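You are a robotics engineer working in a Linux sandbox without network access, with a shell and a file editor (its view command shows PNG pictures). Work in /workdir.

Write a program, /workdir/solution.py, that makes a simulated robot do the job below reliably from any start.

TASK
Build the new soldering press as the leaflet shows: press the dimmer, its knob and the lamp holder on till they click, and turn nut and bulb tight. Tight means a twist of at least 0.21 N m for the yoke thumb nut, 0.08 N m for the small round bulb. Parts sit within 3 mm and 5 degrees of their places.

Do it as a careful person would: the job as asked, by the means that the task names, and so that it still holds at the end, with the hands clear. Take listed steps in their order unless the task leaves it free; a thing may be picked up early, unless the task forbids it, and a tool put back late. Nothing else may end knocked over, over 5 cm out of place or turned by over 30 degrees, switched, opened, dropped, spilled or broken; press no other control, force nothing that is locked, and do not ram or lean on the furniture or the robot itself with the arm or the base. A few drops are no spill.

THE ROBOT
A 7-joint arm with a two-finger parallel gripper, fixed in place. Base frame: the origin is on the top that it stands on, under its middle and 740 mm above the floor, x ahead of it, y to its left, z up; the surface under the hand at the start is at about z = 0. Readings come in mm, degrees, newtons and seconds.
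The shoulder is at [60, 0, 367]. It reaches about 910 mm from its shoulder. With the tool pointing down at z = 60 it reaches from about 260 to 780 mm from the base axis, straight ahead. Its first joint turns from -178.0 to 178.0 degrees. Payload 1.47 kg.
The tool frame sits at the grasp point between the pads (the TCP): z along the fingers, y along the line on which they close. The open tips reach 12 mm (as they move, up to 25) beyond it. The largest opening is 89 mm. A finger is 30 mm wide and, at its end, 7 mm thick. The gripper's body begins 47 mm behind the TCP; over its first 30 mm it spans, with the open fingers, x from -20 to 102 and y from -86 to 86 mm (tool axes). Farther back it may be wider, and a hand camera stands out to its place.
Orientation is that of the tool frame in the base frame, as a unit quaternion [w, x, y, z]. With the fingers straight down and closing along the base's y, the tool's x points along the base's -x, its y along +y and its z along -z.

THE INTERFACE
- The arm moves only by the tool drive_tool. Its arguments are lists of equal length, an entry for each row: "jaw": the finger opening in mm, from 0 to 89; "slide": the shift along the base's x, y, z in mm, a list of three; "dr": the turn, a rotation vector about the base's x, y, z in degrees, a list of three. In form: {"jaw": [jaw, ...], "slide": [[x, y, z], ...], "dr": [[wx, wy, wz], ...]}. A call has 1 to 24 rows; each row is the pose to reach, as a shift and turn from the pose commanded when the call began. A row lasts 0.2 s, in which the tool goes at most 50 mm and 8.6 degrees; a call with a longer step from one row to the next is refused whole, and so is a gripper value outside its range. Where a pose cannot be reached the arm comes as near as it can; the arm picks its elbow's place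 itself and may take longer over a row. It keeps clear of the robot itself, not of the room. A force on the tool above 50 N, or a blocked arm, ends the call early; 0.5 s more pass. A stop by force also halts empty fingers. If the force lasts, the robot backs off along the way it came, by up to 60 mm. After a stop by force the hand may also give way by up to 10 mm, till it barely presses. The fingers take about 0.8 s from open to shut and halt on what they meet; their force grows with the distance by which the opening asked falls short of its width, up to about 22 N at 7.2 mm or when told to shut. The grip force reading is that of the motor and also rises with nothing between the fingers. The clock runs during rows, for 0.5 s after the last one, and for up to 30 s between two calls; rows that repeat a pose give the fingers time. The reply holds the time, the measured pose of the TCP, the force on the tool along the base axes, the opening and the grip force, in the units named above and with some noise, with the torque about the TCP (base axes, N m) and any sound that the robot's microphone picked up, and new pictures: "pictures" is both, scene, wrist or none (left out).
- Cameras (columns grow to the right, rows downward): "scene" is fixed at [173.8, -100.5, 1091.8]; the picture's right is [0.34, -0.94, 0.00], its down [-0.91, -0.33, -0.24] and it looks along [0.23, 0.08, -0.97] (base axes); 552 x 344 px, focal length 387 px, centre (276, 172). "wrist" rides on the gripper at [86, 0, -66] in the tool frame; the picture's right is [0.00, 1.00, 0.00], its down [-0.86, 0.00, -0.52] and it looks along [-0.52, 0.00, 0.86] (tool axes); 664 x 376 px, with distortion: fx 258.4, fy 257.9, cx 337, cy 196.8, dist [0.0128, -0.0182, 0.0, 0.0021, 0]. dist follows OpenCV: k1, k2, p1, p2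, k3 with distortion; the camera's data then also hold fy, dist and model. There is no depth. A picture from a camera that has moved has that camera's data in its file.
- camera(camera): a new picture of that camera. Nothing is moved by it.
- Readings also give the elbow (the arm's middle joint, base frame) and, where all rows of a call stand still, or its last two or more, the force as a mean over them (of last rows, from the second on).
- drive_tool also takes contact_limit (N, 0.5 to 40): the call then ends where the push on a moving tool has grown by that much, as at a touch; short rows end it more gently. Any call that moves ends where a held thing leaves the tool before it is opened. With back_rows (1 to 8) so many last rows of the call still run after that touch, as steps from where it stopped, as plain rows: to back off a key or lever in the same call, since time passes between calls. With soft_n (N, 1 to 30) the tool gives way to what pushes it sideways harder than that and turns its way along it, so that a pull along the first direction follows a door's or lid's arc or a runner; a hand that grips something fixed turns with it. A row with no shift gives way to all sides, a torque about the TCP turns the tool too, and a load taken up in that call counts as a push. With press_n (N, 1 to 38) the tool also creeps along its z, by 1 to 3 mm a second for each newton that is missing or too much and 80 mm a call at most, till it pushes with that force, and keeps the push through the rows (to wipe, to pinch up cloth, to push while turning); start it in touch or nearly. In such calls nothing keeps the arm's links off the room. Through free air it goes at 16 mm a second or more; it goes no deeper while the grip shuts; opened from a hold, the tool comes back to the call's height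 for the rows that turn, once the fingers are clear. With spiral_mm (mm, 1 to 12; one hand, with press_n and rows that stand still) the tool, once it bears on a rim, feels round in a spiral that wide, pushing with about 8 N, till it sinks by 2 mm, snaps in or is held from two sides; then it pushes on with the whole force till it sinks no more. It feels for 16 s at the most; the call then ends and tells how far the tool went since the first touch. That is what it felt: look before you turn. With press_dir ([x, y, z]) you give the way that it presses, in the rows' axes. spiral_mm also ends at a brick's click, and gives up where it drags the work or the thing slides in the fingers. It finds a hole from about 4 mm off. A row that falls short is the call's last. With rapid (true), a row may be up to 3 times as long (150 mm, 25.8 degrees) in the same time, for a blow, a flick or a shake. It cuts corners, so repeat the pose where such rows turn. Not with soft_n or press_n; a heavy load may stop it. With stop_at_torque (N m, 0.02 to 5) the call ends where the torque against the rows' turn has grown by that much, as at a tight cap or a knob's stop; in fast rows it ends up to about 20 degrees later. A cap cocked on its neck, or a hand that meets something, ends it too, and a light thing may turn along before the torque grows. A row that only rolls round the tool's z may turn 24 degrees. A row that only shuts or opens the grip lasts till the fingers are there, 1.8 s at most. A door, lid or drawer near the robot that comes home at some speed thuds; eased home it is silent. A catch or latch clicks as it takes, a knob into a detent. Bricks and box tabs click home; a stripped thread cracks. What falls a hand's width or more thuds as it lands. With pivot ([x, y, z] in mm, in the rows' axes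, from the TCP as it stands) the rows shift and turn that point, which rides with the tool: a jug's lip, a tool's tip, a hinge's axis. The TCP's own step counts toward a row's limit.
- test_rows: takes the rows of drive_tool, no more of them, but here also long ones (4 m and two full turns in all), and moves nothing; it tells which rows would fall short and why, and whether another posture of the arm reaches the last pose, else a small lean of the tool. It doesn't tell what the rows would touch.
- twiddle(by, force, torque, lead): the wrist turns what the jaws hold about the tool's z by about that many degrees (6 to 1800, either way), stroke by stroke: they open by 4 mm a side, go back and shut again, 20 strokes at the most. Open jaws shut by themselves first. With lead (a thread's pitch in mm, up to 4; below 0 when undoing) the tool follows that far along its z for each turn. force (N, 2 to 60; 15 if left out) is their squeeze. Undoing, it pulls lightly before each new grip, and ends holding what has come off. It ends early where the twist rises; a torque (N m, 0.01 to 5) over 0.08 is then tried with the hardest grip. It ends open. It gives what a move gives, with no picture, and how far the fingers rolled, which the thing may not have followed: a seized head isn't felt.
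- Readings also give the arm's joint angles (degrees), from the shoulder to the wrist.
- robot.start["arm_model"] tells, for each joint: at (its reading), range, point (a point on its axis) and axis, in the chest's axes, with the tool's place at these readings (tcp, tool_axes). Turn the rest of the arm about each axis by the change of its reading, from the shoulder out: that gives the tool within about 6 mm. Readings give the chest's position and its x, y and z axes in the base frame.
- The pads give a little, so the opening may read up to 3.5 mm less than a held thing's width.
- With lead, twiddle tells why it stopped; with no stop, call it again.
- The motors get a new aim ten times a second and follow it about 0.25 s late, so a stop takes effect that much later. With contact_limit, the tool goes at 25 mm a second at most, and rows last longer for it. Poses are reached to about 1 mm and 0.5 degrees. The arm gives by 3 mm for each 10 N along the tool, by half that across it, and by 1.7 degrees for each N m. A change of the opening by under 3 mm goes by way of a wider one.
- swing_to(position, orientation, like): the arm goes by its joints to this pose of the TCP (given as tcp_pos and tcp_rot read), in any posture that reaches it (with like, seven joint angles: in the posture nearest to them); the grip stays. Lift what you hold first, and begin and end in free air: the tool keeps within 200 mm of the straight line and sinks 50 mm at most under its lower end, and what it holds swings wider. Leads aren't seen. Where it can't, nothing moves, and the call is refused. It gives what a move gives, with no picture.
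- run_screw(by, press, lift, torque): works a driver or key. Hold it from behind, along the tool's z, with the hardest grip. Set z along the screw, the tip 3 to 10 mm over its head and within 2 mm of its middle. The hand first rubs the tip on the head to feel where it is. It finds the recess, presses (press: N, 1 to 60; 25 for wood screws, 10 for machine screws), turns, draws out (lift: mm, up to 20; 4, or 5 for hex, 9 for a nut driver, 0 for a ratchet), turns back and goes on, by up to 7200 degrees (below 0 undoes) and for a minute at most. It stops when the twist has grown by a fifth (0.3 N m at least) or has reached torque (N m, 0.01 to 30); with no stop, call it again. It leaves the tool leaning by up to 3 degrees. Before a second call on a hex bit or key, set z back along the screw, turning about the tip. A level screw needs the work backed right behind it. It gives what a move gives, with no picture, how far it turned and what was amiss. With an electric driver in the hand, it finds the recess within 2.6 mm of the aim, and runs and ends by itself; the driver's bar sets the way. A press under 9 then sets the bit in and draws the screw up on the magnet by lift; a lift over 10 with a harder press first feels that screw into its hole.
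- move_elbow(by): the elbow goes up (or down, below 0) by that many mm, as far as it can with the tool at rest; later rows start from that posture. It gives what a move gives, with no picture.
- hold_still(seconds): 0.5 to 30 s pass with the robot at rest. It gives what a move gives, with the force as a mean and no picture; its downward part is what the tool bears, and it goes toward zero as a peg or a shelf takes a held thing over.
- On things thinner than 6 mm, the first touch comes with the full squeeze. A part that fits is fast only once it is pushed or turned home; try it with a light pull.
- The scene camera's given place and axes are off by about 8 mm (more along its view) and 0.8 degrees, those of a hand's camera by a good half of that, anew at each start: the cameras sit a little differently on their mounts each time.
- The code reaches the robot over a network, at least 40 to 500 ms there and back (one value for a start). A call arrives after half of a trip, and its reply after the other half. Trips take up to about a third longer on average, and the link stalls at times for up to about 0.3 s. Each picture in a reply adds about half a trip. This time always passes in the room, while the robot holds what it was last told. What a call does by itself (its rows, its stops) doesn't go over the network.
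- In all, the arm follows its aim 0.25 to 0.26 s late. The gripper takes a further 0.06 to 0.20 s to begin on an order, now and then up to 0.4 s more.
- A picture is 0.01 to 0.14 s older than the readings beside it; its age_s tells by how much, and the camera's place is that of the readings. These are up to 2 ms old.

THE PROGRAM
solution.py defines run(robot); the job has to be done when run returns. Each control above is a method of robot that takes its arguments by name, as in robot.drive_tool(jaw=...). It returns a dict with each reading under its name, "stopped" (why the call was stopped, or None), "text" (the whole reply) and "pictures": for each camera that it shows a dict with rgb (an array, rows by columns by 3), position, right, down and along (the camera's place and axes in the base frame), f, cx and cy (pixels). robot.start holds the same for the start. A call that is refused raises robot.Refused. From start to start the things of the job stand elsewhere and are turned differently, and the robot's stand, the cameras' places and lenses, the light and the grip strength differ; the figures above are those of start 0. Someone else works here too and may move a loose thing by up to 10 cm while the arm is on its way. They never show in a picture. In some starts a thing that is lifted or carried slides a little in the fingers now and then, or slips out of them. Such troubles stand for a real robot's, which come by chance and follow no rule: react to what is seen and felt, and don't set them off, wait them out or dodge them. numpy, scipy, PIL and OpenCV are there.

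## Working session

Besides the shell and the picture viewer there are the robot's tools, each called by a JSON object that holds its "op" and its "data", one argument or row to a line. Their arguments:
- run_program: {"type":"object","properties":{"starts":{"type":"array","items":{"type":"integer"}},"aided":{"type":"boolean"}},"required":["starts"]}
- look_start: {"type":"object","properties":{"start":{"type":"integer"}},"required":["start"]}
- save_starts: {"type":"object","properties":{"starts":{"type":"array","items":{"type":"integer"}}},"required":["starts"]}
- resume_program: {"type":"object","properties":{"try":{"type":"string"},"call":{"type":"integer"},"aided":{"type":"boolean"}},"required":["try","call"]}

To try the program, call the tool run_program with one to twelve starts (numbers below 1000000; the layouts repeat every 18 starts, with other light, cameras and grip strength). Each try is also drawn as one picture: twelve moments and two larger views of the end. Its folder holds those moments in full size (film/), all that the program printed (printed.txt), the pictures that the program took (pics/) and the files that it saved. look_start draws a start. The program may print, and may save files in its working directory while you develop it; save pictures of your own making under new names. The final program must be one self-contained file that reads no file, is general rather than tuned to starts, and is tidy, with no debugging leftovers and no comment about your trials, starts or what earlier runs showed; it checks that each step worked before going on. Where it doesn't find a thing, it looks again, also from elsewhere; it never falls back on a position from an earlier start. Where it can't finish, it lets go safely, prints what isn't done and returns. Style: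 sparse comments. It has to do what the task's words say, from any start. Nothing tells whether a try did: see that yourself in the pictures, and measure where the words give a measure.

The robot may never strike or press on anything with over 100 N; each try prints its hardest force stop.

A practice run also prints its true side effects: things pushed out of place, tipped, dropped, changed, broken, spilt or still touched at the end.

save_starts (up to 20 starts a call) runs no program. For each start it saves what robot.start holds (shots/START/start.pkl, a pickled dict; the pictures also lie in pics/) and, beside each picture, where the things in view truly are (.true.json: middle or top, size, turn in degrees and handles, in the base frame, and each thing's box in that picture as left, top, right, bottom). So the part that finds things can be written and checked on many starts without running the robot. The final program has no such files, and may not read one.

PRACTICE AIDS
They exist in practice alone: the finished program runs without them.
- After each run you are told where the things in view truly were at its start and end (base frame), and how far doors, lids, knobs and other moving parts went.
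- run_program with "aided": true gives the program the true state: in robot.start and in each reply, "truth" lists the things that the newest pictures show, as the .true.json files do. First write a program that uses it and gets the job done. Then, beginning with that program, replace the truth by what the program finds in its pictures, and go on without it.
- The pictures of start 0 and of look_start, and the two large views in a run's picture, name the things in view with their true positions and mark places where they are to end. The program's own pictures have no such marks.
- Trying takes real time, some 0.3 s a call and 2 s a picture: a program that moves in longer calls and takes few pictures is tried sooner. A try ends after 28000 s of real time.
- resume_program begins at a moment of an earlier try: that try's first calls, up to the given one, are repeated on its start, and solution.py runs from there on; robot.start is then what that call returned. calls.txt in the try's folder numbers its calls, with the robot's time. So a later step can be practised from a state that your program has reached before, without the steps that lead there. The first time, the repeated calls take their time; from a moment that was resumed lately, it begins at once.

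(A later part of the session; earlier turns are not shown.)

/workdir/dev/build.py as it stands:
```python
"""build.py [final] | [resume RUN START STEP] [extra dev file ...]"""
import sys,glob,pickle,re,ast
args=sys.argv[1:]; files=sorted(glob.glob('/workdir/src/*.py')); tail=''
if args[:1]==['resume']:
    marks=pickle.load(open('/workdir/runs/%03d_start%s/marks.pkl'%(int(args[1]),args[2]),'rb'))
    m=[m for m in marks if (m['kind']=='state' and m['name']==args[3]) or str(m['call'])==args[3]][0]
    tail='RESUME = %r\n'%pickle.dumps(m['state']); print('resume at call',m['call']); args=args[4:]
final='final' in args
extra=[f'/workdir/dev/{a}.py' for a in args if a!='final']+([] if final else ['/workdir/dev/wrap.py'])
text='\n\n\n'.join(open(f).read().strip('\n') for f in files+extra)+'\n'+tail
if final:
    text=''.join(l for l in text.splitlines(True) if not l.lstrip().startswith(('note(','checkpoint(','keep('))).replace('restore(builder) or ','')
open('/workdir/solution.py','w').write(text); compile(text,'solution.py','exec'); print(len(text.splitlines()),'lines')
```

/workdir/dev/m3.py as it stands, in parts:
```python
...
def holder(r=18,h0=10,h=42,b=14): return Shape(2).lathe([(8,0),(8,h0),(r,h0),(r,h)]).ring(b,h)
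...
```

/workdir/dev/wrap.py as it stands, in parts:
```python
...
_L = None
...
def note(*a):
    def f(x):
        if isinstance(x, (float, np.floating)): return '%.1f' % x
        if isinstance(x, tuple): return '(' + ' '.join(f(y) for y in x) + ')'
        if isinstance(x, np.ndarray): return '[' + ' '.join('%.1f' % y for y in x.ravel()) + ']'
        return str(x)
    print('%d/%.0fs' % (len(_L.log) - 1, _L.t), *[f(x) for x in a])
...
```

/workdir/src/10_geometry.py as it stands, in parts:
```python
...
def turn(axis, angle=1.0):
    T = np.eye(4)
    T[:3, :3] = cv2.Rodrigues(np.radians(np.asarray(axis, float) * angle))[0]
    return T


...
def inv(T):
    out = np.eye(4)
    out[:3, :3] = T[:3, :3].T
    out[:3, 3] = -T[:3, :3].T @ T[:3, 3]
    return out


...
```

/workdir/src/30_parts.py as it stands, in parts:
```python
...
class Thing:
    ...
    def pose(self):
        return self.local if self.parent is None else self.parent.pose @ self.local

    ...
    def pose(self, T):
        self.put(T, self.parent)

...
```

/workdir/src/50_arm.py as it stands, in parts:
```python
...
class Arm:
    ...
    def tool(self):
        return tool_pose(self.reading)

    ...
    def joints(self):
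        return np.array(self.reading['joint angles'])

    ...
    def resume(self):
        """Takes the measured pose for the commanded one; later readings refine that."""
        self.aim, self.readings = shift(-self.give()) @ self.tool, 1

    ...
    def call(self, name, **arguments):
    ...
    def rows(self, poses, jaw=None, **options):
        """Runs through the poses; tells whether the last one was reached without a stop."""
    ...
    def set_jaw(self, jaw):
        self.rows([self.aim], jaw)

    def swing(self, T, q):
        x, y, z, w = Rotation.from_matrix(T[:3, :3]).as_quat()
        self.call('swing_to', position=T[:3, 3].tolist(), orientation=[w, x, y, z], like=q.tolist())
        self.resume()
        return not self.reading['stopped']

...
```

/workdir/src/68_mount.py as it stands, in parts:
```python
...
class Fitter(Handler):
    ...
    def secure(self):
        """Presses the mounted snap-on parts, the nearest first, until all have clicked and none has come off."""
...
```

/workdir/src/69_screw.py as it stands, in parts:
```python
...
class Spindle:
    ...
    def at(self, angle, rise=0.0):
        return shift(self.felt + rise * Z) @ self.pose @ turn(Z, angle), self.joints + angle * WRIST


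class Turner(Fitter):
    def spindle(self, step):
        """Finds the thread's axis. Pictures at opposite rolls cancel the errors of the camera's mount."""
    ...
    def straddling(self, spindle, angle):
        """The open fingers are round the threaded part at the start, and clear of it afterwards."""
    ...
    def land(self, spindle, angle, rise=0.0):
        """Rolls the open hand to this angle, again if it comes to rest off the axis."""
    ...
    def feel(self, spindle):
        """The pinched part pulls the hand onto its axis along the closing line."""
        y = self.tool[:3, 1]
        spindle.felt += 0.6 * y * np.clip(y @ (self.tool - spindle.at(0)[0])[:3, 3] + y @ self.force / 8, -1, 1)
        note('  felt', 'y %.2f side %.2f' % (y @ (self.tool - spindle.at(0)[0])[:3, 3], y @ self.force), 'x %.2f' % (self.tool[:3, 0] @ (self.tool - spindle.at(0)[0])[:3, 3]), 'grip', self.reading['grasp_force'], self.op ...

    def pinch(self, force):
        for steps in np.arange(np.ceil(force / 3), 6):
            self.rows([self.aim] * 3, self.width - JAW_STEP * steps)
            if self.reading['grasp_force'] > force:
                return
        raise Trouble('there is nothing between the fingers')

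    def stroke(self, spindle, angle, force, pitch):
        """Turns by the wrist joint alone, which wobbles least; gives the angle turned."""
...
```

```bash
cd /workdir; for s in 0 4 7 13; do echo "== $s"; sed -n '/===== bulb/,$p' runs/027_start$s/notes.txt | grep -E "felt|pop|nip|spindle" | grep -v "press" | cut -c1-110 | sed -E 's/ felt\*10//; s/^[0-9]+\/[0-9]+s +//' | head -42 | tr '\n' '|' | sed 's/HEARD pop in \([a-z]*\)[a-z_]*|/POP \1\n/g'; echo; done; sed -n '/===== bulb/,$p' runs/027_start2/notes.txt | cut -c1-170 | head -50; grep -hE "tips|press [0-9]|HEARD" runs/027_start*/notes.txt | awk '/tips/{p=4} p>0{print; p--}' | cut -c1-100 | head -40
```

```text
== 0
spindle -75 165 [0.0 0.1 -0.0]|felt y -0.05 side 0.25 x -0.25 grip 2.1 44.4 [-0.3 0.2 -0.0] M 0.00|felt y -0.03 side 0.50 x -0.32 grip 1.7 44.2 [-0.3 0.6 -0.0] M -0.01|felt y 0.00 side -0.20 x 0.29 grip 2.5 44.7 [-0.5 0.8 -0.0] M 0.00|felt y -0.05 side 0.40 x 0.15 grip 2.7 44.7 [-0.5 0.8 -0.0] M 0.01|felt y -0.04 side 0.22 x 0.01 grip 2.6 44.5 [-0.8 0.9 -0.0] M 0.00|felt y -0.13 side 0.90 x -0.07 grip 2.5 44.2 [-0.8 0.6 -0.0] M 0.01|felt y -0.03 side 0.18 x 0.09 grip 2.8 45.0 [-0.8 0.7 -0.0] M 0.02|POP swing
spindle -75 165 [0.4 0.1 0.0]|felt y -0.00 side -0.34 x -0.21 grip 1.5 44.4 [-1.0 1.4 -0.0] M -0.01|POP swing
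spindle -75 165 [-0.6 0.3 -0.0]|felt y -0.03 side 0.26 x -0.62 grip 1.8 44.5 [-1.0 1.4 -0.0] M -0.01|POP swing
spindle -75 165 [0.7 -0.1 -0.0]|felt y 0.12 side 0.22 x 0.21 grip 9.3 44.9 [-0.3 -0.7 -0.0] M 0.01|felt y -0.03 side 0.33 x 0.15 grip 0.7 44.4 [-0.2 -0.9 -0.0] M -0.03|felt y 0.02 side 0.14 x 0.12 grip 1.7 44.5 [-0.1 -1.4 -0.0] M 0.03|POP swing
spindle -75 165 [-0.4 0.2 0.1]|POP drive
spindle -75 165 [0.5 0.0 0.0]|felt y -0.04 side 0.67 x 0.47 grip 1.8 44.8 [0.1 -2.0 -0.0] M -0.02|POP swing
spindle -75 165 [-0.5 0.4 0.1]|felt y 0.08 side -0.48 x 0.02 grip 2.1 44.7 [0.2 -2.3 -0.0] M -0.01|POP swing
spindle -80 165 [0.7 -0.4 -0.0]|felt y -0.02 side -0.10 x -0.27 grip 2.2 44.3 [0.1 -1.9 -0.0] M 0.01|POP swing
spindle -75 165 [-0.2 -0.0 -0.0]|felt y -0.05 side -0.18 x -0.34 grip 1.7 44.6 [-0.3 -0.8 -0.0] M -0.01|POP swing
spindle -80 165 [0.5 -0.0 0.0]|felt y 0.05 side -0.27 x -0.07 grip 5.2 44.1 [-0.2 -1.0 -0.0] M 0.00|POP swing
spindle -80 165 [-0.6 -0.4 -0.0]|felt y -0.19 side 0.63 x -0.09 grip 2.3 44.1 [-1.5 0.8 0.0] M -0.01|POP swing
spindle -75 165 [0.2 -0.2 0.0]|felt y 0.22 side 0.09 x 0.09 grip 1.6 44.5 [1.6 -1.0 -0.0] M 0.03|
== 4
spindle -90 165 [0.1 -0.4 0.0]|felt y 0.07 side -0.73 x 0.01 grip 1.8 44.0 [-0.1 0.3 0.0] M -0.02|felt y -0.15 side 2.06 x -0.21 grip 1.7 44.0 [1.4 1.1 0.0] M 0.05|felt y 0.22 side -1.34 x 0.21 grip 2.6 44.2 [1.6 0.3 0.0] M -0.05|felt y -0.03 side 1.48 x 0.03 grip 1.8 43.9 [3.6 1.5 0.0] M 0.03|felt y 0.09 side -0.75 x -0.06 grip 1.4 44.5 [3.6 1.6 0.0] M 0.01|felt y -0.08 side 0.47 x -0.51 grip 2.2 44.6 [3.3 1.5 0.0] M 0.03|felt y 0.06 side -0.17 x 0.64 grip 1.4 44.4 [2.9 1.1 0.0] M -0.04|POP swing
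spindle -90 165 [0.2 0.1 -0.0]|felt y -0.03 side 0.05 x 0.27 grip 2.5 44.8 [3.1 1.3 0.0] M 0.01|POP swing
spindle -95 165 [0.2 0.2 -0.0]|felt y 0.23 side -0.35 x 0.42 grip 2.2 44.5 [1.0 -0.4 0.0] M -0.01|POP swing
spindle -95 165 [0.1 -0.1 0.0]|felt y -0.03 side -0.04 x 0.15 grip 2.0 44.4 [1.5 -0.1 0.0] M 0.02|POP swing
spindle -90 165 [0.1 -0.1 0.0]|felt y 0.07 side -0.23 x 0.32 grip 1.9 44.6 [0.9 -0.4 0.0] M 0.00|POP swing
spindle -90 165 [0.1 -0.1 -0.0]|felt y 0.03 side -1.16 x -0.31 grip 2.3 44.6 [2.4 0.6 0.0] M 0.00|POP swing
spindle -90 165 [0.1 -0.0 0.0]|felt y -0.05 side 0.48 x -0.05 grip 1.5 44.8 [2.3 0.5 0.0] M -0.02|POP swing
spindle -90 165 [-0.3 -0.2 -0.0]|felt y -0.01 side 0.11 x 0.40 grip 2.1 44.8 [2.2 0.5 0.0] M 0.00|POP swing
spindle -90 165 [-0.4 -0.0 -0.0]|felt y -0.10 side 0.42 x 0.16 grip 2.4 44.9 [2.8 0.8 0.0] M -0.03|POP swing
spindle -90 165 [0.3 0.0 -0.0]|felt y -0.17 side 0.24 x 0.84 grip 1.6 44.3 [4.5 2.1 0.0] M -0.03|POP swing
spindle -90 165 [0.0 0.2 0.0]|felt y -0.09 side 0.88 x -0.49 grip 2.4 44.9 [0.1 -0.3 0.0] M -0.01|POP swing
spindle -90 165 [0.1 -0.4 -0.0]|felt y 0.04 side -0.51 x -0.05 grip 2.1 44.6 [-0.0 0.0 -0.0] M -0.03|felt y 0.06 side 0.03 x 1.27 grip 2.0 44.6 [-0.3 -0.9 0.0] M -0.11|
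== 7
spindle -165 10 [1.0 0.1 -0.1]|felt y -0.07 side 0.47 x 0.14 grip 2.3 44.4 [0.0 -0.1 0.0] M -0.01|felt y -0.06 side 1.02 x -0.56 grip 2.3 44.4 [0.3 -1.1 0.0] M -0.01|felt y -0.06 side 0.44 x 0.16 grip 2.3 44.4 [0.3 -1.2 0.0] M -0.02|felt y -0.10 side 0.07 x -0.41 grip 3.0 44.4 [-0.0 0.1 0.0] M -0.04|felt y 0.07 side 0.00 x 0.61 grip 2.4 44.3 [-0.2 1.1 0.0] M -0.03|felt y 0.10 side -0.68 x 0.06 grip 2.4 44.3 [-0.1 0.8 0.0] M 0.03|felt y -0.11 side -0.19 x 0.47 grip 3.3 45.0 [0.2 -1.1 0.0] M 0.00|felt y -0.02 side -0.83 x -0.31 grip 2.9 45.0 [-0.2 0.6 0.0] M 0.03|felt y -0.02 side -0.39 x 0.23 grip 2.1 44.4 [-0.1 -0.5 -0.0] M -0.03|POP swing
spindle -165 10 [0.9 -0.2 -0.0]|felt y 0.07 side 0.17 x 0.03 grip 1.3 44.4 [-0.3 1.0 -0.0] M -0.01|POP swing
spindle -165 10 [0.8 -0.1 -0.0]|felt y 0.03 side -0.14 x 0.53 grip 6.7 44.6 [-0.3 1.2 -0.0] M 0.02|POP swing
spindle -165 10 [0.5 0.1 -0.0]|felt y -0.03 side -0.21 x 0.59 grip 2.9 44.6 [-0.1 0.4 -0.0] M 0.02|POP swing
spindle -165 10 [0.8 -0.0 -0.1]|felt y 0.05 side 0.09 x 0.57 grip 1.6 44.9 [-0.3 1.3 -0.0] M 0.01|POP swing
spindle -165 10 [1.0 0.1 0.1]|felt y 0.09 side -0.92 x 0.53 grip 1.5 44.7 [-0.2 0.9 -0.0] M 0.02|POP swing
spindle -165 15 [0.8 0.1 -0.0]|felt y 0.02 side -0.68 x -0.37 grip 1.9 44.4 [-0.1 -0.0 -0.0] M -0.02|POP swing
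spindle -165 10 [-1.1 -0.4 0.0]|felt y -0.09 side -0.07 x -0.45 grip 2.4 44.5 [0.1 -1.5 -0.0] M 0.00|POP swing
spindle -165 15 [0.6 -0.3 0.0]|felt y 0.11 side 0.16 x -0.02 grip 2.0 44.5 [-0.2 0.5 0.0] M 0.01|POP swing
spindle -165 15 [0.9 0.2 -0.0]|felt y -0.04 side -0.05 x -0.06 grip 2.7 44.8 [-0.1 -0.2 0.0] M -0.02|POP swing
spindle -165 15 [0.9 0.0 0.1]|felt y 0.13 side -0.32 x -0.32 grip 2.6 44.9 [-0.2 1.3 -0.0] M 0.04|POP swing
spindle -165 10 [1.1 -0.2 0.1]|
== 13
spindle -165 0 [-0.3 0.5 -0.0]|felt y 0.08 side 0.65 x -0.50 grip 5.1 44.5 [0.1 2.5 0.0] M 0.00|felt y -0.02 side 0.08 x -0.30 grip 5.5 44.5 [0.0 2.6 0.0] M 0.00|felt y 0.10 side -0.57 x -0.21 grip 1.6 44.4 [0.0 3.1 0.0] M -0.02|felt y 0.04 side 0.17 x 0.08 grip 1.1 44.4 [0.3 2.3 0.0] M 0.02|felt y 0.02 side -0.41 x 0.12 grip 1.8 44.5 [0.3 1.8 0.0] M -0.03|felt y -0.00 side -0.48 x 0.11 grip 2.2 44.5 [-0.0 2.8 0.0] M -0.03|felt y 0.07 side -0.17 x -0.51 grip 1.9 44.4 [-0.0 3.4 0.0] M -0.01|felt y 0.04 side 0.04 x -0.12 grip 1.6 44.0 [0.2 2.8 0.0] M -0.01|felt y 0.03 side -0.69 x -0.19 grip 2.1 44.5 [0.1 1.9 0.0] M -0.03|POP swing
spindle -165 0 [0.2 -0.5 -0.0]|felt y 0.02 side 0.18 x 0.27 grip 6.5 44.9 [0.1 2.5 0.0] M -0.03|POP swing
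spindle -165 0 [0.3 -0.4 0.1]|felt y 0.09 side -0.22 x -0.70 grip 1.9 44.3 [0.2 3.5 0.0] M -0.01|POP swing
spindle -165 0 [0.1 -0.8 -0.0]|felt y 0.00 side 0.09 x -0.23 grip 2.4 44.5 [0.2 3.7 0.0] M -0.01|POP swing
spindle -165 0 [-0.1 0.4 -0.1]|felt y 0.00 side 0.13 x -0.03 grip 2.4 44.4 [0.2 4.0 0.0] M -0.03|POP swing
spindle -165 0 [0.0 0.4 0.1]|felt y -0.04 side -0.47 x -0.05 grip 2.2 45.0 [0.2 2.5 0.0] M -0.01|POP swing
spindle -165 0 [0.0 -0.4 0.0]|felt y 0.11 side 0.20 x 0.31 grip 2.1 44.6 [0.2 4.5 0.0] M -0.04|POP swing
spindle -165 0 [-0.1 0.5 -0.1]|felt y 0.03 side -0.48 x -0.02 grip 2.4 44.3 [0.2 4.0 0.0] M 0.00|POP swing
spindle -165 0 [-0.1 0.6 -0.0]|felt y 0.12 side -0.77 x -0.34 grip 1.9 45.0 [0.2 4.3 0.0] M 0.02|POP swing
spindle -165 0 [0.2 -0.6 0.1]|felt y 0.06 side -0.12 x 0.06 grip 2.6 45.0 [0.3 5.1 0.0] M -0.01|POP swing
spindle -165 5 [0.1 0.6 -0.0]|felt y 0.16 side -0.11 x -0.21 grip 2.3 44.0 [-0.0 2.1 0.0] M 0.02|POP swing
spindle -165 0 [0.0 -0.6 0.0]|
187/290s ===== bulb
194/297s close bulb 2 score 0.09 support 0.03 n 170 (7.7 1.2) [1.0 0.0]
203/307s found bulb 1.18
211/322s close bulb 2 score 0.98 support 0.64 n 194 (0.7 0.2) [0.2 11.3]
211/322s plan bulb slant 60 hold 4.0 take 1.0 ahead 2.5  [0.0 -9.1 56.6]
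216/329s before bulb score 1.03 support 0.78 n 70 (0.2 0.2) (0.1 0.4)
223/337s closed 44.2 44.6 28.1 [-0.2 -0.0 0.0]
224/337s held bulb 0.62 [0.2 0.1 -0.3]
230/352s refit base 0.78 n 469 [-0.8 1.1 -0.1] [0.0 -0.0 0.0]
230/352s in hand bulb n 62 0.70 [0.5 -0.1 0.1] -0.0 0.74 [0.8 -0.1 -0.2] 0.0 0.73 [0.9 -0.1 -0.3] -0.1 
230/352s held bulb 0.74 [0.8 -0.1 -0.2]
230/352s refit holder 0.00 n 0 [0.0 0.0 0.0] [0.0 0.0 0.0]
236/360s   at [0.1 -0.1 19.9] F [-0.4 0.2 1.0] touch
238/362s   at [-0.9 -0.3 20.1] F [-1.4 0.4 0.6] touch
240/365s   at [0.4 0.0 20.0] F [-0.3 0.4 1.7] touch
242/368s   at [1.2 0.3 20.1] F [0.6 0.3 1.1] touch
244/371s   at [-0.4 1.0 20.4] F [-0.3 0.5 1.5] touch
246/374s   at [-0.3 -1.2 19.8] F [0.2 -0.2 0.6] touch
248/376s   at [0.9 -0.6 19.7] F [-0.6 0.6 1.8] touch
250/379s   at [0.5 1.3 20.4] F [-0.6 0.0 1.7] touch
252/382s   at [-1.1 0.1 20.0] F [-0.2 -0.1 0.8] touch
254/385s   at [-1.5 -0.9 20.1] F [-0.2 0.0 1.5] touch
256/388s   at [1.3 0.5 20.1] F [0.1 0.3 1.7] touch
258/390s   at [-1.6 0.6 20.4] F [0.0 -1.0 1.2] touch
260/393s   at [1.3 -0.8 19.5] F [0.0 0.9 0.1] touch
262/396s   at [2.1 0.4 20.2] F [-0.1 0.9 1.2] touch
266/400s refit base 0.77 n 463 [0.6 -0.6 -0.1] [-0.0 -0.1 -0.0]
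266/400s in hand bulb n 60 0.72 [-0.2 0.1 -0.3] 0.0 0.73 [-0.2 0.1 -0.3] 0.0 0.72 [-0.2 0.1 -0.3] 0.7 
266/400s held bulb 0.73 [-0.2 0.1 -0.3]
266/400s refit holder 0.00 n 0 [0.0 0.0 0.0] [0.0 0.0 0.0]
269/404s   at [-0.3 -0.6 19.8] F [-0.7 -0.8 0.7] touch
271/407s   at [0.2 -0.2 19.8] F [0.8 0.5 0.7] touch
273/410s   at [-0.2 0.7 20.1] F [-0.3 -1.3 0.5] touch
275/413s   at [1.0 0.1 20.1] F [1.4 0.0 2.0] touch
277/415s   at [-0.6 -0.4 20.1] F [-0.2 0.8 0.1] touch
279/418s   at [-1.7 0.5 20.2] F [-0.4 0.1 0.5] touch
281/421s   at [0.5 1.1 20.2] F [0.0 -0.6 1.4] touch
283/424s   at [-1.1 -0.8 19.9] F [-0.8 0.5 0.7] touch
285/426s   at [0.4 -1.1 19.4] F [0.4 0.4 1.2] touch
287/429s   at [1.7 0.5 20.1] F [-0.3 0.4 1.7] touch
289/432s   at [-0.8 0.8 20.1] F [-0.2 0.2 0.8] touch
291/435s   at [2.1 -0.9 20.0] F [0.7 -0.1 0.9] touch
293/438s   at [-2.0 -0.5 20.2] F [-1.0 -0.2 0.3] touch
295/441s   at [0.9 1.8 20.2] F [-0.5 -0.4 -0.2] touch
297/444s   at [-0.3 -1.4 19.4] F [-0.2 0.3 1.1] touch
299/446s   at [1.3 -1.2 19.5] F [0.4 0.4 1.3] touch
301/449s   at [1.3 1.1 20.0] F [-0.6 0.9 0.3] touch
303/452s   at [-0.9 -2.0 19.2] F [-0.2 -0.1 1.1] touch
305/455s   at [1.9 -0.1 20.1] F [0.4 0.6 1.2] touch
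307/458s   at [-0.1 1.5 20.3] F [-0.2 0.3 0.6] touch
107/186s tips at [0.4 0.5 0.7] [0.5 -0.3 -1.0]
141/232s press 3 [0.8 1.0 2.7] snaps 2 pops 0
142/234s HEARD snap in drive_tool
142/234s press 5 [0.4 0.8 4.3] snaps 3 pops 0
98/194s tips at [-0.8 0.0 0.7] [-0.6 -0.4 -0.5]
133/245s press 3 [-0.3 0.2 2.8] snaps 2 pops 0
134/248s HEARD snap in drive_tool
134/248s press 5 [-1.1 -0.1 3.9] snaps 3 pops 0
107/177s tips at [-0.0 0.7 0.4] [0.1 -0.4 0.8]
153/230s press 3 [-0.4 0.2 2.6] snaps 2 pops 0
154/232s HEARD snap in drive_tool
154/232s press 5 [-0.9 0.3 3.9] snaps 3 pops 0
108/178s tips at [0.0 -0.3 0.7] [0.5 0.1 0.3]
123/198s HEARD snap in drive_tool
123/198s press 3 [-0.7 0.0 2.7] snaps 3 pops 1
180/283s HEARD snap in drive_tool
116/213s tips at [-0.4 0.0 0.6] [0.4 -0.2 -0.1]
154/266s HEARD snap in drive_tool
243/407s HEARD pop in swing_to
254/428s HEARD snap in drive_tool
96/190s tips at [1.0 0.9 1.0] [1.2 0.5 -0.9]
132/251s HEARD snap in drive_tool
215/405s HEARD pop in swing_to
225/423s HEARD snap in drive_tool
```

```bash
cd /workdir
cat > dev/exp8.py <<'E'
SKIP = ['anvil', 'nest', 'dimmer', 'knob', 'left rod', 'right rod', 'left spacer', 'right spacer', 'left spring', 'right spring', 'carriage', 'yoke', 'nut', 'guard', 'iron']
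def _tr(self):
    r = self.call('camera', camera='wrist')
    return [(t['name'][-4:], t['yaw'], t['centre'][2]) for t in r.get('truth') or [] if t['name'][-4:] in ('bulb', 'lder')]
def _state2(self, sp):
    return 'j7 %.1f' % self.joints[6], (inv(self.tool) @ sp.at(0)[0])[:3, 3], 'F', self.force @ self.tool[:3, :3], 'M %.2f' % self.reading['ft_torque'][2], 'g', self.reading['grasp_force']
def _screw_bulb(self, step):
    sp = self.spindle(step); left = 700; mid = sp.middle; t0 = _L.t
    def roll(angle, rate, **opt):
        n = int(round(abs(angle) / rate)); self.rows([self.aim @ turn(Z, angle * (i + 1) / n) for i in range(n)], **opt)
    def sw(angle):
        self.swing(*sp.at(self.joints[6] + angle))
    V = [('light drive1', 1.2, [lambda: roll(24, 1)] * 2), ('firm drive1', 5, [lambda: roll(8, 1)] * 2),
         ('light swing10', 1.2, [lambda: sw(10)] * 4), ('firm swing8', 5, [lambda: sw(8)] * 2),
         ('firm steps2', 5, [lambda: roll(2, 1)] * 7), ('light drive4', 1.2, [lambda: roll(24, 4)] * 2),
         ('twiddle', 0, [lambda: (self.call('twiddle', by=15, force=5, torque=0.08), self.resume())]),
         ('firm soft', 5, [lambda: roll(8, 1, soft_n=1)] * 2),
         ('firm press', 5, [lambda: roll(8, 1, press_n=3, press_dir=[0, 0, -1])] * 2)]
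    k = int(abs(self.base.pose[0, 3])) % len(V); phase = 0; slow = 0
    while _L.t - t0 < 640:
        self.secure(); self.width = 44.6; self.set_jaw(55.6); pops = self.pops
        with self.straddling(sp, mid):
            while self.pops == pops and _L.t - t0 < 640:
                if left > 5:
                    left -= self.stroke(sp, left, 1.2, 3.6) or 60; note('run', left, _tr(self))
                elif slow < 6:
                    if self.jaw > 50 or not slow: self.land(sp, mid - 70); self.pinch(1.2)
                    while slow < 6 and self.pops == pops:
                        roll(24, 2); slow += 1; note('slow', *_state2(self, sp), _tr(self))
                else:
                    name, grip, acts = V[k % len(V)]; k += 1
                    self.land(sp, mid - 10)
                    if grip: self.pinch(grip)
                    if self.pops > pops: note('TRIAL close', grip, 'POP'); break
                    if grip: self.feel(sp)
                    for i, act in enumerate(acts):
                        act(); note('   ', *_state2(self, sp))
                        if self.pops > pops: break
                    note('TRIAL', name, 'POP %d' % i if self.pops > pops else 'ok', _tr(self))
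    self.secure()
Turner.screw_bulb = _screw_bulb
E
python dev/build.py exp8 skip
```

```text
2246 lines
```

{"op": "run_program", "data": {
  "starts": [4,16,0,7,13,8],
  "aided": true
}}

```text
start 4: the program ran to its end; ended at 863 s after 532 calls; force stops 0; side effects: none; picture: runs/028_start4/film.png
truly, at the start (base frame, mm): pegged anvil middle [54.0, -653.0, 19.0], turned -169.0 degrees; plug nest middle [256.0, -552.0, 6.0], turned -149.0 degrees; guide rod middle [331.0, -104.0, 103.0], turned -83.0 degrees; nylon spacer middle [207.0, -120.0, 43.0], turned -83.0 degrees; return spring middle [266.0, -112.0, 50.0], turned -83.0 degrees; guide rod middle [338.0, -159.0, 103.0], turned -83.0 degrees; nylon spacer middle [214.0, -175.0, 43.0], turned -83.0 degrees; return spring middle [273.0, -168.0, 50.0], turned -83.0 degrees; pine carriage middle [390.0, -320.0, 17.0], turned -139.0 degrees; top yoke middle [20.0, -396.0, 6.0], turned 0.0 degrees; heat guard middle [192.0, -675.0, 16.0], turned 174.0 degrees; press iron middle [408.0, -122.0, 138.0], turned -83.0 degrees; yoke thumb nut middle [346.0, -462.0, 8.0], turned -19.0 degrees; dimmer unit middle [174.0, -567.0, 16.0], turned -49.0 degrees; heat knob middle [366.0, -515.0, 9.0], turned -62.0 degrees; plug-in lamp holder middle [110.0, -481.0, 21.0], turned -91.0 degrees
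truly, at the end (base frame, mm): pegged anvil middle [54.0, -653.0, 19.0], turned -169.0 degrees; plug nest middle [256.0, -552.0, 6.0], turned -149.0 degrees; guide rod middle [331.0, -104.0, 103.0], turned -83.0 degrees; nylon spacer middle [207.0, -120.0, 43.0], turned -83.0 degrees; return spring middle [266.0, -112.0, 50.0], turned -83.0 degrees; guide rod middle [338.0, -159.0, 103.0], turned -83.0 degrees; nylon spacer middle [214.0, -175.0, 43.0], turned -83.0 degrees; return spring middle [273.0, -168.0, 50.0], turned -83.0 degrees; pine carriage middle [390.0, -320.0, 17.0], turned -139.0 degrees; top yoke middle [20.0, -396.0, 6.0], turned 0.0 degrees; heat guard middle [192.0, -675.0, 16.0], turned 174.0 degrees; press iron middle [408.0, -122.0, 138.0], turned -83.0 degrees; yoke thumb nut middle [346.0, -462.0, 8.0], turned -19.0 degrees; dimmer unit middle [174.0, -567.0, 16.0], turned -49.0 degrees; heat knob middle [366.0, -515.0, 9.0], turned -62.0 degrees; plug-in lamp holder middle [184.0, -477.0, 43.0], turned 41.0 degrees
wall 587 cpu 86 calls 533
, right rod, left spacer, right spacer, left spring, right spring, carriage, yoke, nut, guard, iron

start 16: the program ran to its end; ended at 827 s after 578 calls; force stops 0; side effects: none; picture: runs/028_start16/film.png
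truly, at the start (base frame, mm): pegged anvil middle [372.0, -73.0, 19.0], turned 12.0 degrees; plug nest middle [462.0, -464.0, 6.0], turned -108.0 degrees; guide rod middle [742.0, -264.0, 103.0], turned -179.0 degrees; nylon spacer middle [738.0, -139.0, 43.0], turned -179.0 degrees; return spring middle [740.0, -199.0, 50.0], turned -179.0 degrees; guide rod middle [686.0, -265.0, 103.0], turned -179.0 degrees; nylon spacer middle [683.0, -140.0, 43.0], turned -179.0 degrees; return spring middle [684.0, -200.0, 50.0], turned -179.0 degrees; pine carriage middle [568.0, -430.0, 17.0], turned 85.0 degrees; top yoke middle [380.0, -431.0, 6.0], turned -87.0 degrees; heat guard middle [271.0, -51.0, 16.0], turned 60.0 degrees; press iron middle [716.0, -340.0, 138.0], turned -179.0 degrees; yoke thumb nut middle [298.0, -467.0, 8.0], turned 69.0 degrees; dimmer unit middle [129.0, -549.0, 16.0], turned -19.0 degrees; heat knob middle [281.0, -382.0, 9.0], turned 105.0 degrees; plug-in lamp holder middle [134.0, -399.0, 21.0], turned 49.0 degrees
truly, at the end (base frame, mm): pegged anvil middle [372.0, -73.0, 19.0], turned 12.0 degrees; plug nest middle [462.0, -464.0, 6.0], turned -108.0 degrees; guide rod middle [742.0, -264.0, 103.0], turned -179.0 degrees; nylon spacer middle [738.0, -139.0, 43.0], turned -179.0 degrees; return spring middle [740.0, -199.0, 50.0], turned -179.0 degrees; guide rod middle [686.0, -265.0, 103.0], turned -179.0 degrees; nylon spacer middle [683.0, -140.0, 43.0], turned -179.0 degrees; return spring middle [684.0, -200.0, 50.0], turned -179.0 degrees; pine carriage middle [568.0, -430.0, 17.0], turned 85.0 degrees; top yoke middle [380.0, -431.0, 6.0], turned -87.0 degrees; heat guard middle [271.0, -51.0, 16.0], turned 60.0 degrees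; press iron middle [716.0, -340.0, 138.0], turned -179.0 degrees; yoke thumb nut middle [298.0, -467.0, 8.0], turned 69.0 degrees; dimmer unit middle [129.0, -549.0, 16.0], turned -19.0 degrees; heat knob middle [281.0, -382.0, 9.0], turned 105.0 degrees; plug-in lamp holder middle [373.0, -234.0, 43.0], turned -167.0 degrees
wall 586 cpu 70 calls 579
, right rod, left spacer, right spacer, left spring, right spring, carriage, yoke, nut, guard, iron

start 0: the program ran to its end; ended at 869 s after 553 calls; force stops 0; side effects: none; picture: runs/028_start0/film.png
truly, at the start (base frame, mm): pegged anvil middle [452.0, -175.0, 19.0], turned -51.0 degrees; plug nest middle [540.0, -206.0, 6.0], turned 63.0 degrees; guide rod middle [284.0, 242.0, 103.0], turned -47.0 degrees; nylon spacer middle [193.0, 156.0, 43.0], turned -47.0 degrees; return spring middle [237.0, 197.0, 50.0], turned -47.0 degrees; guide rod middle [322.0, 201.0, 103.0], turned -47.0 degrees; nylon spacer middle [231.0, 115.0, 43.0], turned -47.0 degrees; return spring middle [275.0, 156.0, 50.0], turned -47.0 degrees; pine carriage middle [487.0, 119.0, 17.0], turned -34.0 degrees; top yoke middle [598.0, 5.0, 6.0], turned -6.0 degrees; heat guard middle [530.0, -129.0, 16.0], turned -160.0 degrees; press iron middle [357.0, 273.0, 138.0], turned -47.0 degrees; yoke thumb nut middle [341.0, -141.0, 8.0], turned -97.0 degrees; dimmer unit middle [441.0, -282.0, 16.0], turned 96.0 degrees; heat knob middle [396.0, 178.0, 9.0], turned -141.0 degrees; plug-in lamp holder middle [535.0, -265.0, 21.0], turned -106.0 degrees
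truly, at the end (base frame, mm): pegged anvil middle [452.0, -175.0, 19.0], turned -51.0 degrees; plug nest middle [540.0, -206.0, 6.0], turned 63.0 degrees; guide rod middle [284.0, 242.0, 103.0], turned -47.0 degrees; nylon spacer middle [193.0, 156.0, 43.0], turned -47.0 degrees; return spring middle [237.0, 197.0, 50.0], turned -47.0 degrees; guide rod middle [322.0, 201.0, 103.0], turned -47.0 degrees; nylon spacer middle [231.0, 115.0, 43.0], turned -47.0 degrees; return spring middle [275.0, 156.0, 50.0], turned -47.0 degrees; pine carriage middle [487.0, 119.0, 17.0], turned -34.0 degrees; top yoke middle [598.0, 5.0, 6.0], turned -6.0 degrees; heat guard middle [530.0, -129.0, 16.0], turned -160.0 degrees; press iron middle [357.0, 273.0, 138.0], turned -47.0 degrees; yoke thumb nut middle [341.0, -141.0, 8.0], turned -97.0 degrees; dimmer unit middle [441.0, -282.0, 16.0], turned 96.0 degrees; heat knob middle [396.0, 178.0, 9.0], turned -141.0 degrees; plug-in lamp holder middle [432.0, -101.0, 43.0], turned -100.0 degrees
wall 600 cpu 94 calls 554
, right rod, left spacer, right spacer, left spring, right spring, carriage, yoke, nut, guard, iron

start 7: the program ran to its end; ended at 880 s after 502 calls; force stops 0; side effects: none; picture: runs/028_start7/film.png
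truly, at the start (base frame, mm): pegged anvil middle [599.0, 78.0, 19.0], turned 145.0 degrees; plug nest middle [293.0, 167.0, 6.0], turned -110.0 degrees; guide rod middle [713.0, 379.0, 103.0], turned -141.0 degrees; nylon spacer middle [635.0, 477.0, 43.0], turned -141.0 degrees; return spring middle [672.0, 430.0, 50.0], turned -141.0 degrees; guide rod middle [669.0, 344.0, 103.0], turned -141.0 degrees; nylon spacer middle [591.0, 442.0, 43.0], turned -141.0 degrees; return spring middle [629.0, 395.0, 50.0], turned -141.0 degrees; pine carriage middle [666.0, 156.0, 17.0], turned -139.0 degrees; top yoke middle [372.0, 338.0, 6.0], turned 23.0 degrees; heat guard middle [209.0, 188.0, 16.0], turned 102.0 degrees; press iron middle [738.0, 303.0, 138.0], turned -141.0 degrees; yoke thumb nut middle [341.0, 75.0, 8.0], turned -148.0 degrees; dimmer unit middle [453.0, 11.0, 16.0], turned -100.0 degrees; heat knob middle [544.0, -18.0, 9.0], turned -79.0 degrees; plug-in lamp holder middle [526.0, 49.0, 21.0], turned 131.0 degrees
truly, at the end (base frame, mm): pegged anvil middle [599.0, 78.0, 19.0], turned 145.0 degrees; plug nest middle [293.0, 167.0, 6.0], turned -110.0 degrees; guide rod middle [713.0, 379.0, 103.0], turned -141.0 degrees; nylon spacer middle [635.0, 477.0, 43.0], turned -141.0 degrees; return spring middle [672.0, 430.0, 50.0], turned -141.0 degrees; guide rod middle [669.0, 344.0, 103.0], turned -141.0 degrees; nylon spacer middle [591.0, 442.0, 43.0], turned -141.0 degrees; return spring middle [629.0, 395.0, 50.0], turned -141.0 degrees; pine carriage middle [666.0, 156.0, 17.0], turned -139.0 degrees; top yoke middle [372.0, 338.0, 6.0], turned 23.0 degrees; heat guard middle [209.0, 188.0, 16.0], turned 102.0 degrees; press iron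 middle [738.0, 303.0, 138.0], turned -141.0 degrees; yoke thumb nut middle [341.0, 75.0, 8.0], turned -148.0 degrees; dimmer unit middle [453.0, 11.0, 16.0], turned -100.0 degrees; heat knob middle [544.0, -18.0, 9.0], turned -79.0 degrees; plug-in lamp holder middle [429.0, 169.0, 43.0], turned -169.0 degrees
wall 601 cpu 117 calls 503
, right rod, left spacer, right spacer, left spring, right spring, carriage, yoke, nut, guard, iron

start 13: the program ran to its end; ended at 906 s after 543 calls; force stops 0; side effects: none; picture: runs/028_start13/film.png
truly, at the start (base frame, mm): pegged anvil middle [426.0, 257.0, 19.0], turned -158.0 degrees; plug nest middle [442.0, -81.0, 6.0], turned -148.0 degrees; guide rod middle [758.0, 274.0, 103.0], turned -138.0 degrees; nylon spacer middle [674.0, 367.0, 43.0], turned -138.0 degrees; return spring middle [714.0, 322.0, 50.0], turned -138.0 degrees; guide rod middle [717.0, 237.0, 103.0], turned -138.0 degrees; nylon spacer middle [633.0, 329.0, 43.0], turned -138.0 degrees; return spring middle [673.0, 285.0, 50.0], turned -138.0 degrees; pine carriage middle [680.0, 72.0, 17.0], turned -60.0 degrees; top yoke middle [581.0, -76.0, 6.0], turned -123.0 degrees; heat guard middle [256.0, 68.0, 16.0], turned -147.0 degrees; press iron middle [788.0, 200.0, 138.0], turned -138.0 degrees; yoke thumb nut middle [333.0, 130.0, 8.0], turned -44.0 degrees; dimmer unit middle [390.0, -24.0, 16.0], turned 84.0 degrees; heat knob middle [514.0, -156.0, 9.0], turned 27.0 degrees; plug-in lamp holder middle [276.0, -36.0, 21.0], turned -158.0 degrees
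truly, at the end (base frame, mm): pegged anvil middle [426.0, 257.0, 19.0], turned -158.0 degrees; plug nest middle [442.0, -81.0, 6.0], turned -148.0 degrees; guide rod middle [758.0, 274.0, 103.0], turned -138.0 degrees; nylon spacer middle [674.0, 367.0, 43.0], turned -138.0 degrees; return spring middle [714.0, 322.0, 50.0], turned -138.0 degrees; guide rod middle [717.0, 237.0, 103.0], turned -138.0 degrees; nylon spacer middle [633.0, 329.0, 43.0], turned -138.0 degrees; return spring middle [673.0, 285.0, 50.0], turned -138.0 degrees; pine carriage middle [680.0, 72.0, 17.0], turned -60.0 degrees; top yoke middle [581.0, -76.0, 6.0], turned -123.0 degrees; heat guard middle [256.0, 68.0, 16.0], turned -147.0 degrees; press iron middle [788.0, 200.0, 138.0], turned -138.0 degrees; yoke thumb nut middle [333.0, 130.0, 8.0], turned -44.0 degrees; dimmer unit middle [390.0, -24.0, 16.0], turned 84.0 degrees; heat knob middle [514.0, -156.0, 9.0], turned 27.0 degrees; plug-in lamp holder middle [429.0, 98.0, 43.0], turned -137.0 degrees
wall 599 cpu 69 calls 544
, right rod, left spacer, right spacer, left spring, right spring, carriage, yoke, nut, guard, iron

start 8: the program ran to its end; ended at 846 s after 552 calls; force stops 0; side effects: none; picture: runs/028_start8/film.png
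truly, at the start (base frame, mm): pegged anvil middle [58.0, 343.0, 19.0], turned -24.0 degrees; plug nest middle [137.0, 430.0, 6.0], turned -57.0 degrees; guide rod middle [381.0, 634.0, 103.0], turned -99.0 degrees; nylon spacer middle [257.0, 654.0, 43.0], turned -99.0 degrees; return spring middle [317.0, 644.0, 50.0], turned -99.0 degrees; guide rod middle [372.0, 579.0, 103.0], turned -99.0 degrees; nylon spacer middle [249.0, 598.0, 43.0], turned -99.0 degrees; return spring middle [308.0, 589.0, 50.0], turned -99.0 degrees; pine carriage middle [462.0, 443.0, 17.0], turned -86.0 degrees; top yoke middle [419.0, 306.0, 6.0], turned -100.0 degrees; heat guard middle [132.0, 260.0, 16.0], turned 4.0 degrees; press iron middle [451.0, 595.0, 138.0], turned -99.0 degrees; yoke thumb nut middle [349.0, 190.0, 8.0], turned -38.0 degrees; dimmer unit middle [480.0, 193.0, 16.0], turned -139.0 degrees; heat knob middle [167.0, 162.0, 9.0], turned 93.0 degrees; plug-in lamp holder middle [433.0, 28.0, 21.0], turned -161.0 degrees
truly, at the end (base frame, mm): pegged anvil middle [58.0, 343.0, 19.0], turned -24.0 degrees; plug nest middle [137.0, 430.0, 6.0], turned -57.0 degrees; guide rod middle [381.0, 634.0, 103.0], turned -99.0 degrees; nylon spacer middle [257.0, 654.0, 43.0], turned -99.0 degrees; return spring middle [317.0, 644.0, 50.0], turned -99.0 degrees; guide rod middle [372.0, 579.0, 103.0], turned -99.0 degrees; nylon spacer middle [249.0, 598.0, 43.0], turned -99.0 degrees; return spring middle [308.0, 589.0, 50.0], turned -99.0 degrees; pine carriage middle [462.0, 443.0, 17.0], turned -86.0 degrees; top yoke middle [419.0, 306.0, 6.0], turned -100.0 degrees; heat guard middle [132.0, 260.0, 16.0], turned 4.0 degrees; press iron middle [451.0,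 595.0, 138.0], turned -99.0 degrees; yoke thumb nut middle [349.0, 190.0, 8.0], turned -38.0 degrees; dimmer unit middle [480.0, 193.0, 16.0], turned -139.0 degrees; heat knob middle [167.0, 162.0, 9.0], turned 93.0 degrees; plug-in lamp holder middle [234.0, 273.0, 43.0], turned -56.0 degrees
wall 575 cpu 52 calls 553
, right rod, left spacer, right spacer, left spring, right spring, carriage, yoke, nut, guard, iron
```

```bash
cd /workdir; cat runs/028_start*/notes.txt | grep TRIAL | sed -E 's/^[^ ]+ TRIAL //; s/ \[.*//' | sort | uniq -c; for s in 4 16 0 7 13 8; do echo == $s; grep -E " run | slow |pop" runs/028_start$s/notes.txt | grep -v press | sed '/slow/!b' | head -13 | cut -c1-150 | tr -d "'()"; done
```

```text
      1 close 0 POP
      5 close 1.2 POP
      2 close 5 POP
      2 firm drive1 POP 0
      1 firm drive1 POP 1
     15 firm drive1 ok
     20 firm press ok
     19 firm soft ok
      1 firm steps2 POP 1
      2 firm steps2 POP 2
      1 firm steps2 POP 3
      1 firm steps2 POP 6
     16 firm steps2 ok
     21 firm swing8 ok
      2 light drive1 POP 0
      1 light drive1 POP 1
     16 light drive1 ok
      2 light drive4 POP 1
     16 light drive4 ok
     18 light swing10 ok
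      3 twiddle POP 0
     17 twiddle ok
== 4
131/222s run 449.7 [lder, 89.0, 43.0]
136/236s run 198.4 [lder, 89.0, 43.0]
141/249s run 2.2 [lder, 89.0, 43.0]
146/260s slow j7 -11.2 [0.5 0.2 -0.5] F [-0.5 0.5 -0.2] M 0.04 g 2.3 [lder, 89.0, 43.0]
148/263s slow j7 9.6 [-0.5 0.0 -0.8] F [0.6 -0.2 -1.4] M 0.03 g 1.7 [lder, 89.0, 43.0]
149/266s HEARD pop in drive_tool
150/266s slow j7 31.2 [-0.2 0.0 -0.6] F [0.9 -0.2 -1.1] M -0.01 g 1.7 [lder, 70.0, 44.0]
177/310s slow j7 -10.6 [0.4 0.1 -0.1] F [1.3 1.0 -0.8] M 0.05 g 3.1 [lder, 69.0, 43.0]
179/314s slow j7 10.5 [0.0 -0.1 0.6] F [0.2 -1.2 0.8] M 0.03 g 2.8 [lder, 69.0, 43.0]
181/317s slow j7 31.3 [0.2 -0.2 0.4] F [-1.2 -1.7 -0.3] M 0.03 g 1.8 [lder, 69.0, 43.0]
263/437s HEARD pop in drive_tool
302/512s HEARD pop in twiddle
343/577s HEARD pop in drive_tool
== 16
116/180s run 541.0 [lder, -116.0, 43.0]
126/194s run 383.3 [lder, -116.0, 43.0]
137/210s run 225.8 [lder, -116.0, 43.0]
147/225s run 68.6 [lder, -116.0, 43.0]
152/232s run 0.0 [lder, -116.0, 43.0]
157/241s slow j7 -132.7 [-0.2 0.2 0.0] F [-0.1 -0.6 -0.9] M 0.07 g 1.7 [lder, -116.0, 43.0, bulb, 69.0, 80.0]
159/244s slow j7 -110.0 [0.1 0.3 -0.2] F [0.3 -0.0 -1.1] M 0.08 g 2.5 [lder, -116.0, 43.0]
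161/247s slow j7 -88.0 [0.3 0.2 -0.2] F [0.4 -0.3 -0.4] M 0.04 g 2.0 [lder, -116.0, 43.0, bulb, 67.0, 80.0]
163/250s slow j7 -65.3 [-0.3 0.3 0.0] F [-0.0 1.1 0.1] M 0.06 g 2.2 [lder, -116.0, 43.0]
165/253s slow j7 -42.9 [-0.2 0.3 0.1] F [1.0 1.7 -0.1] M 0.08 g 2.8 [lder, -116.0, 43.0]
166/256s HEARD pop in drive_tool
167/256s slow j7 -20.4 [-0.5 0.7 0.0] F [0.5 -0.3 0.6] M 0.01 g 2.3 [lder, -132.0, 43.0]
240/362s HEARD pop in drive_tool
== 0
132/194s run 462.2 [lder, -30.0, 43.0]
137/208s run 224.9 [lder, -30.0, 43.0]
142/221s run 2.5 [lder, -30.0, 43.0]
150/234s slow j7 -0.4 [-0.0 0.1 0.1] F [0.1 0.4 -0.5] M 0.05 g 1.9 [lder, -30.0, 43.0]
152/237s slow j7 22.1 [-0.1 0.1 -0.1] F [-0.0 -0.4 0.8] M 0.08 g 1.7 [lder, -30.0, 43.0]
153/240s HEARD pop in drive_tool
154/240s slow j7 45.4 [0.9 -0.3 0.4] F [-0.4 -0.1 0.3] M -0.01 g 1.4 [lder, -53.0, 44.0]
178/279s slow j7 -1.1 [0.1 -0.0 -0.2] F [0.4 -0.1 0.3] M 0.18 g 5.7 [lder, -54.0, 43.0]
180/282s slow j7 21.2 [0.1 -0.1 -0.2] F [-0.4 0.2 -0.5] M 0.15 g 6.0 [lder, -54.0, 43.0]
182/285s slow j7 43.7 [-0.0 -0.2 -0.2] F [0.2 0.2 -0.5] M 0.16 g 5.1 [lder, -54.0, 43.0]
202/307s HEARD pop in drive_tool
257/407s HEARD pop in drive_tool
284/451s HEARD pop in drive_tool
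== 7
125/227s HEARD pop in swing_to
126/227s run 640 [lder, -143.0, 43.0]
164/286s HEARD pop in swing_to
165/286s run 580 [lder, 171.0, 43.0]
190/333s run 406.0 [lder, 171.0, 43.0]
199/350s HEARD pop in swing_to
200/350s run 346.0 [lder, 152.0, 43.0]
224/395s run 173.3 [lder, 153.0, 43.0]
228/407s HEARD pop in swing_to
229/407s run 113.3 [lder, 2.0, 43.0]
251/448s HEARD pop in swing_to
252/448s run 53.3 [lder, -89.0, 43.0]
274/487s HEARD pop in swing_to
== 13
142/247s run 536.1 [lder, -114.0, 43.0]
147/259s run 372.2 [lder, -114.0, 43.0]
157/276s run 210.5 [lder, -114.0, 43.0]
167/293s run 49.4 [lder, -114.0, 43.0]
172/301s run -0.1 [lder, -114.0, 43.0]
177/312s HEARD pop in drive_tool
178/312s slow j7 -127.4 [0.3 0.0 -0.2] F [0.2 -0.0 -0.3] M -0.01 g 1.8 [lder, -134.0, 44.0]
204/360s slow j7 -129.6 [-0.1 -0.1 -0.2] F [0.1 0.2 0.1] M 0.04 g 1.9 [lder, -134.0, 43.0]
206/364s slow j7 -107.2 [0.8 -0.1 -0.2] F [0.9 -0.2 -0.3] M 0.04 g 2.4 [lder, -135.0, 43.0]
208/368s slow j7 -83.8 [-0.0 -0.2 -0.0] F [0.1 -0.3 -0.3] M 0.02 g 1.4 [lder, -134.0, 43.0]
210/371s slow j7 -60.3 [0.4 0.0 -0.0] F [-0.1 -0.4 0.0] M -0.03 g 1.9 [lder, -134.0, 43.0]
212/375s slow j7 -37.5 [-0.0 0.2 0.2] F [-0.3 -0.3 -0.1] M 0.01 g 1.5 [lder, -134.0, 43.0]
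233/416s HEARD pop in drive_tool
== 8
128/203s run 536.7 [lder, -57.0, 43.0]
139/221s run 374.8 [lder, -57.0, 43.0]
149/236s run 212.3 [lder, -57.0, 43.0]
154/247s run 48.3 [lder, -57.0, 43.0]
159/254s run 0.2 [lder, -57.0, 43.0]
164/263s slow j7 -127.9 [0.2 -0.2 -0.4] F [0.5 -0.0 -0.0] M 0.12 g 3.0 [lder, -57.0, 43.0]
166/266s slow j7 -104.1 [0.2 -0.2 -0.2] F [0.6 0.6 -0.1] M 0.09 g 2.5 [lder, -57.0, 43.0]
168/269s slow j7 -79.9 [0.1 0.0 -0.3] F [-0.3 -0.2 -0.7] M 0.04 g 2.8 [lder, -57.0, 43.0]
170/273s slow j7 -55.9 [0.0 0.1 -0.2] F [-0.5 -0.2 -0.4] M 0.11 g 3.6 [lder, -57.0, 43.0]
172/276s slow j7 -32.1 [0.5 -0.0 -0.2] F [0.2 -0.5 -1.0] M 0.09 g 3.4 [lder, -57.0, 43.0]
174/279s slow j7 -8.3 [0.2 -0.0 -0.3] F [-0.5 0.2 0.0] M 0.08 g 2.7 [lder, -57.0, 43.0]
365/567s HEARD pop in twiddle
```

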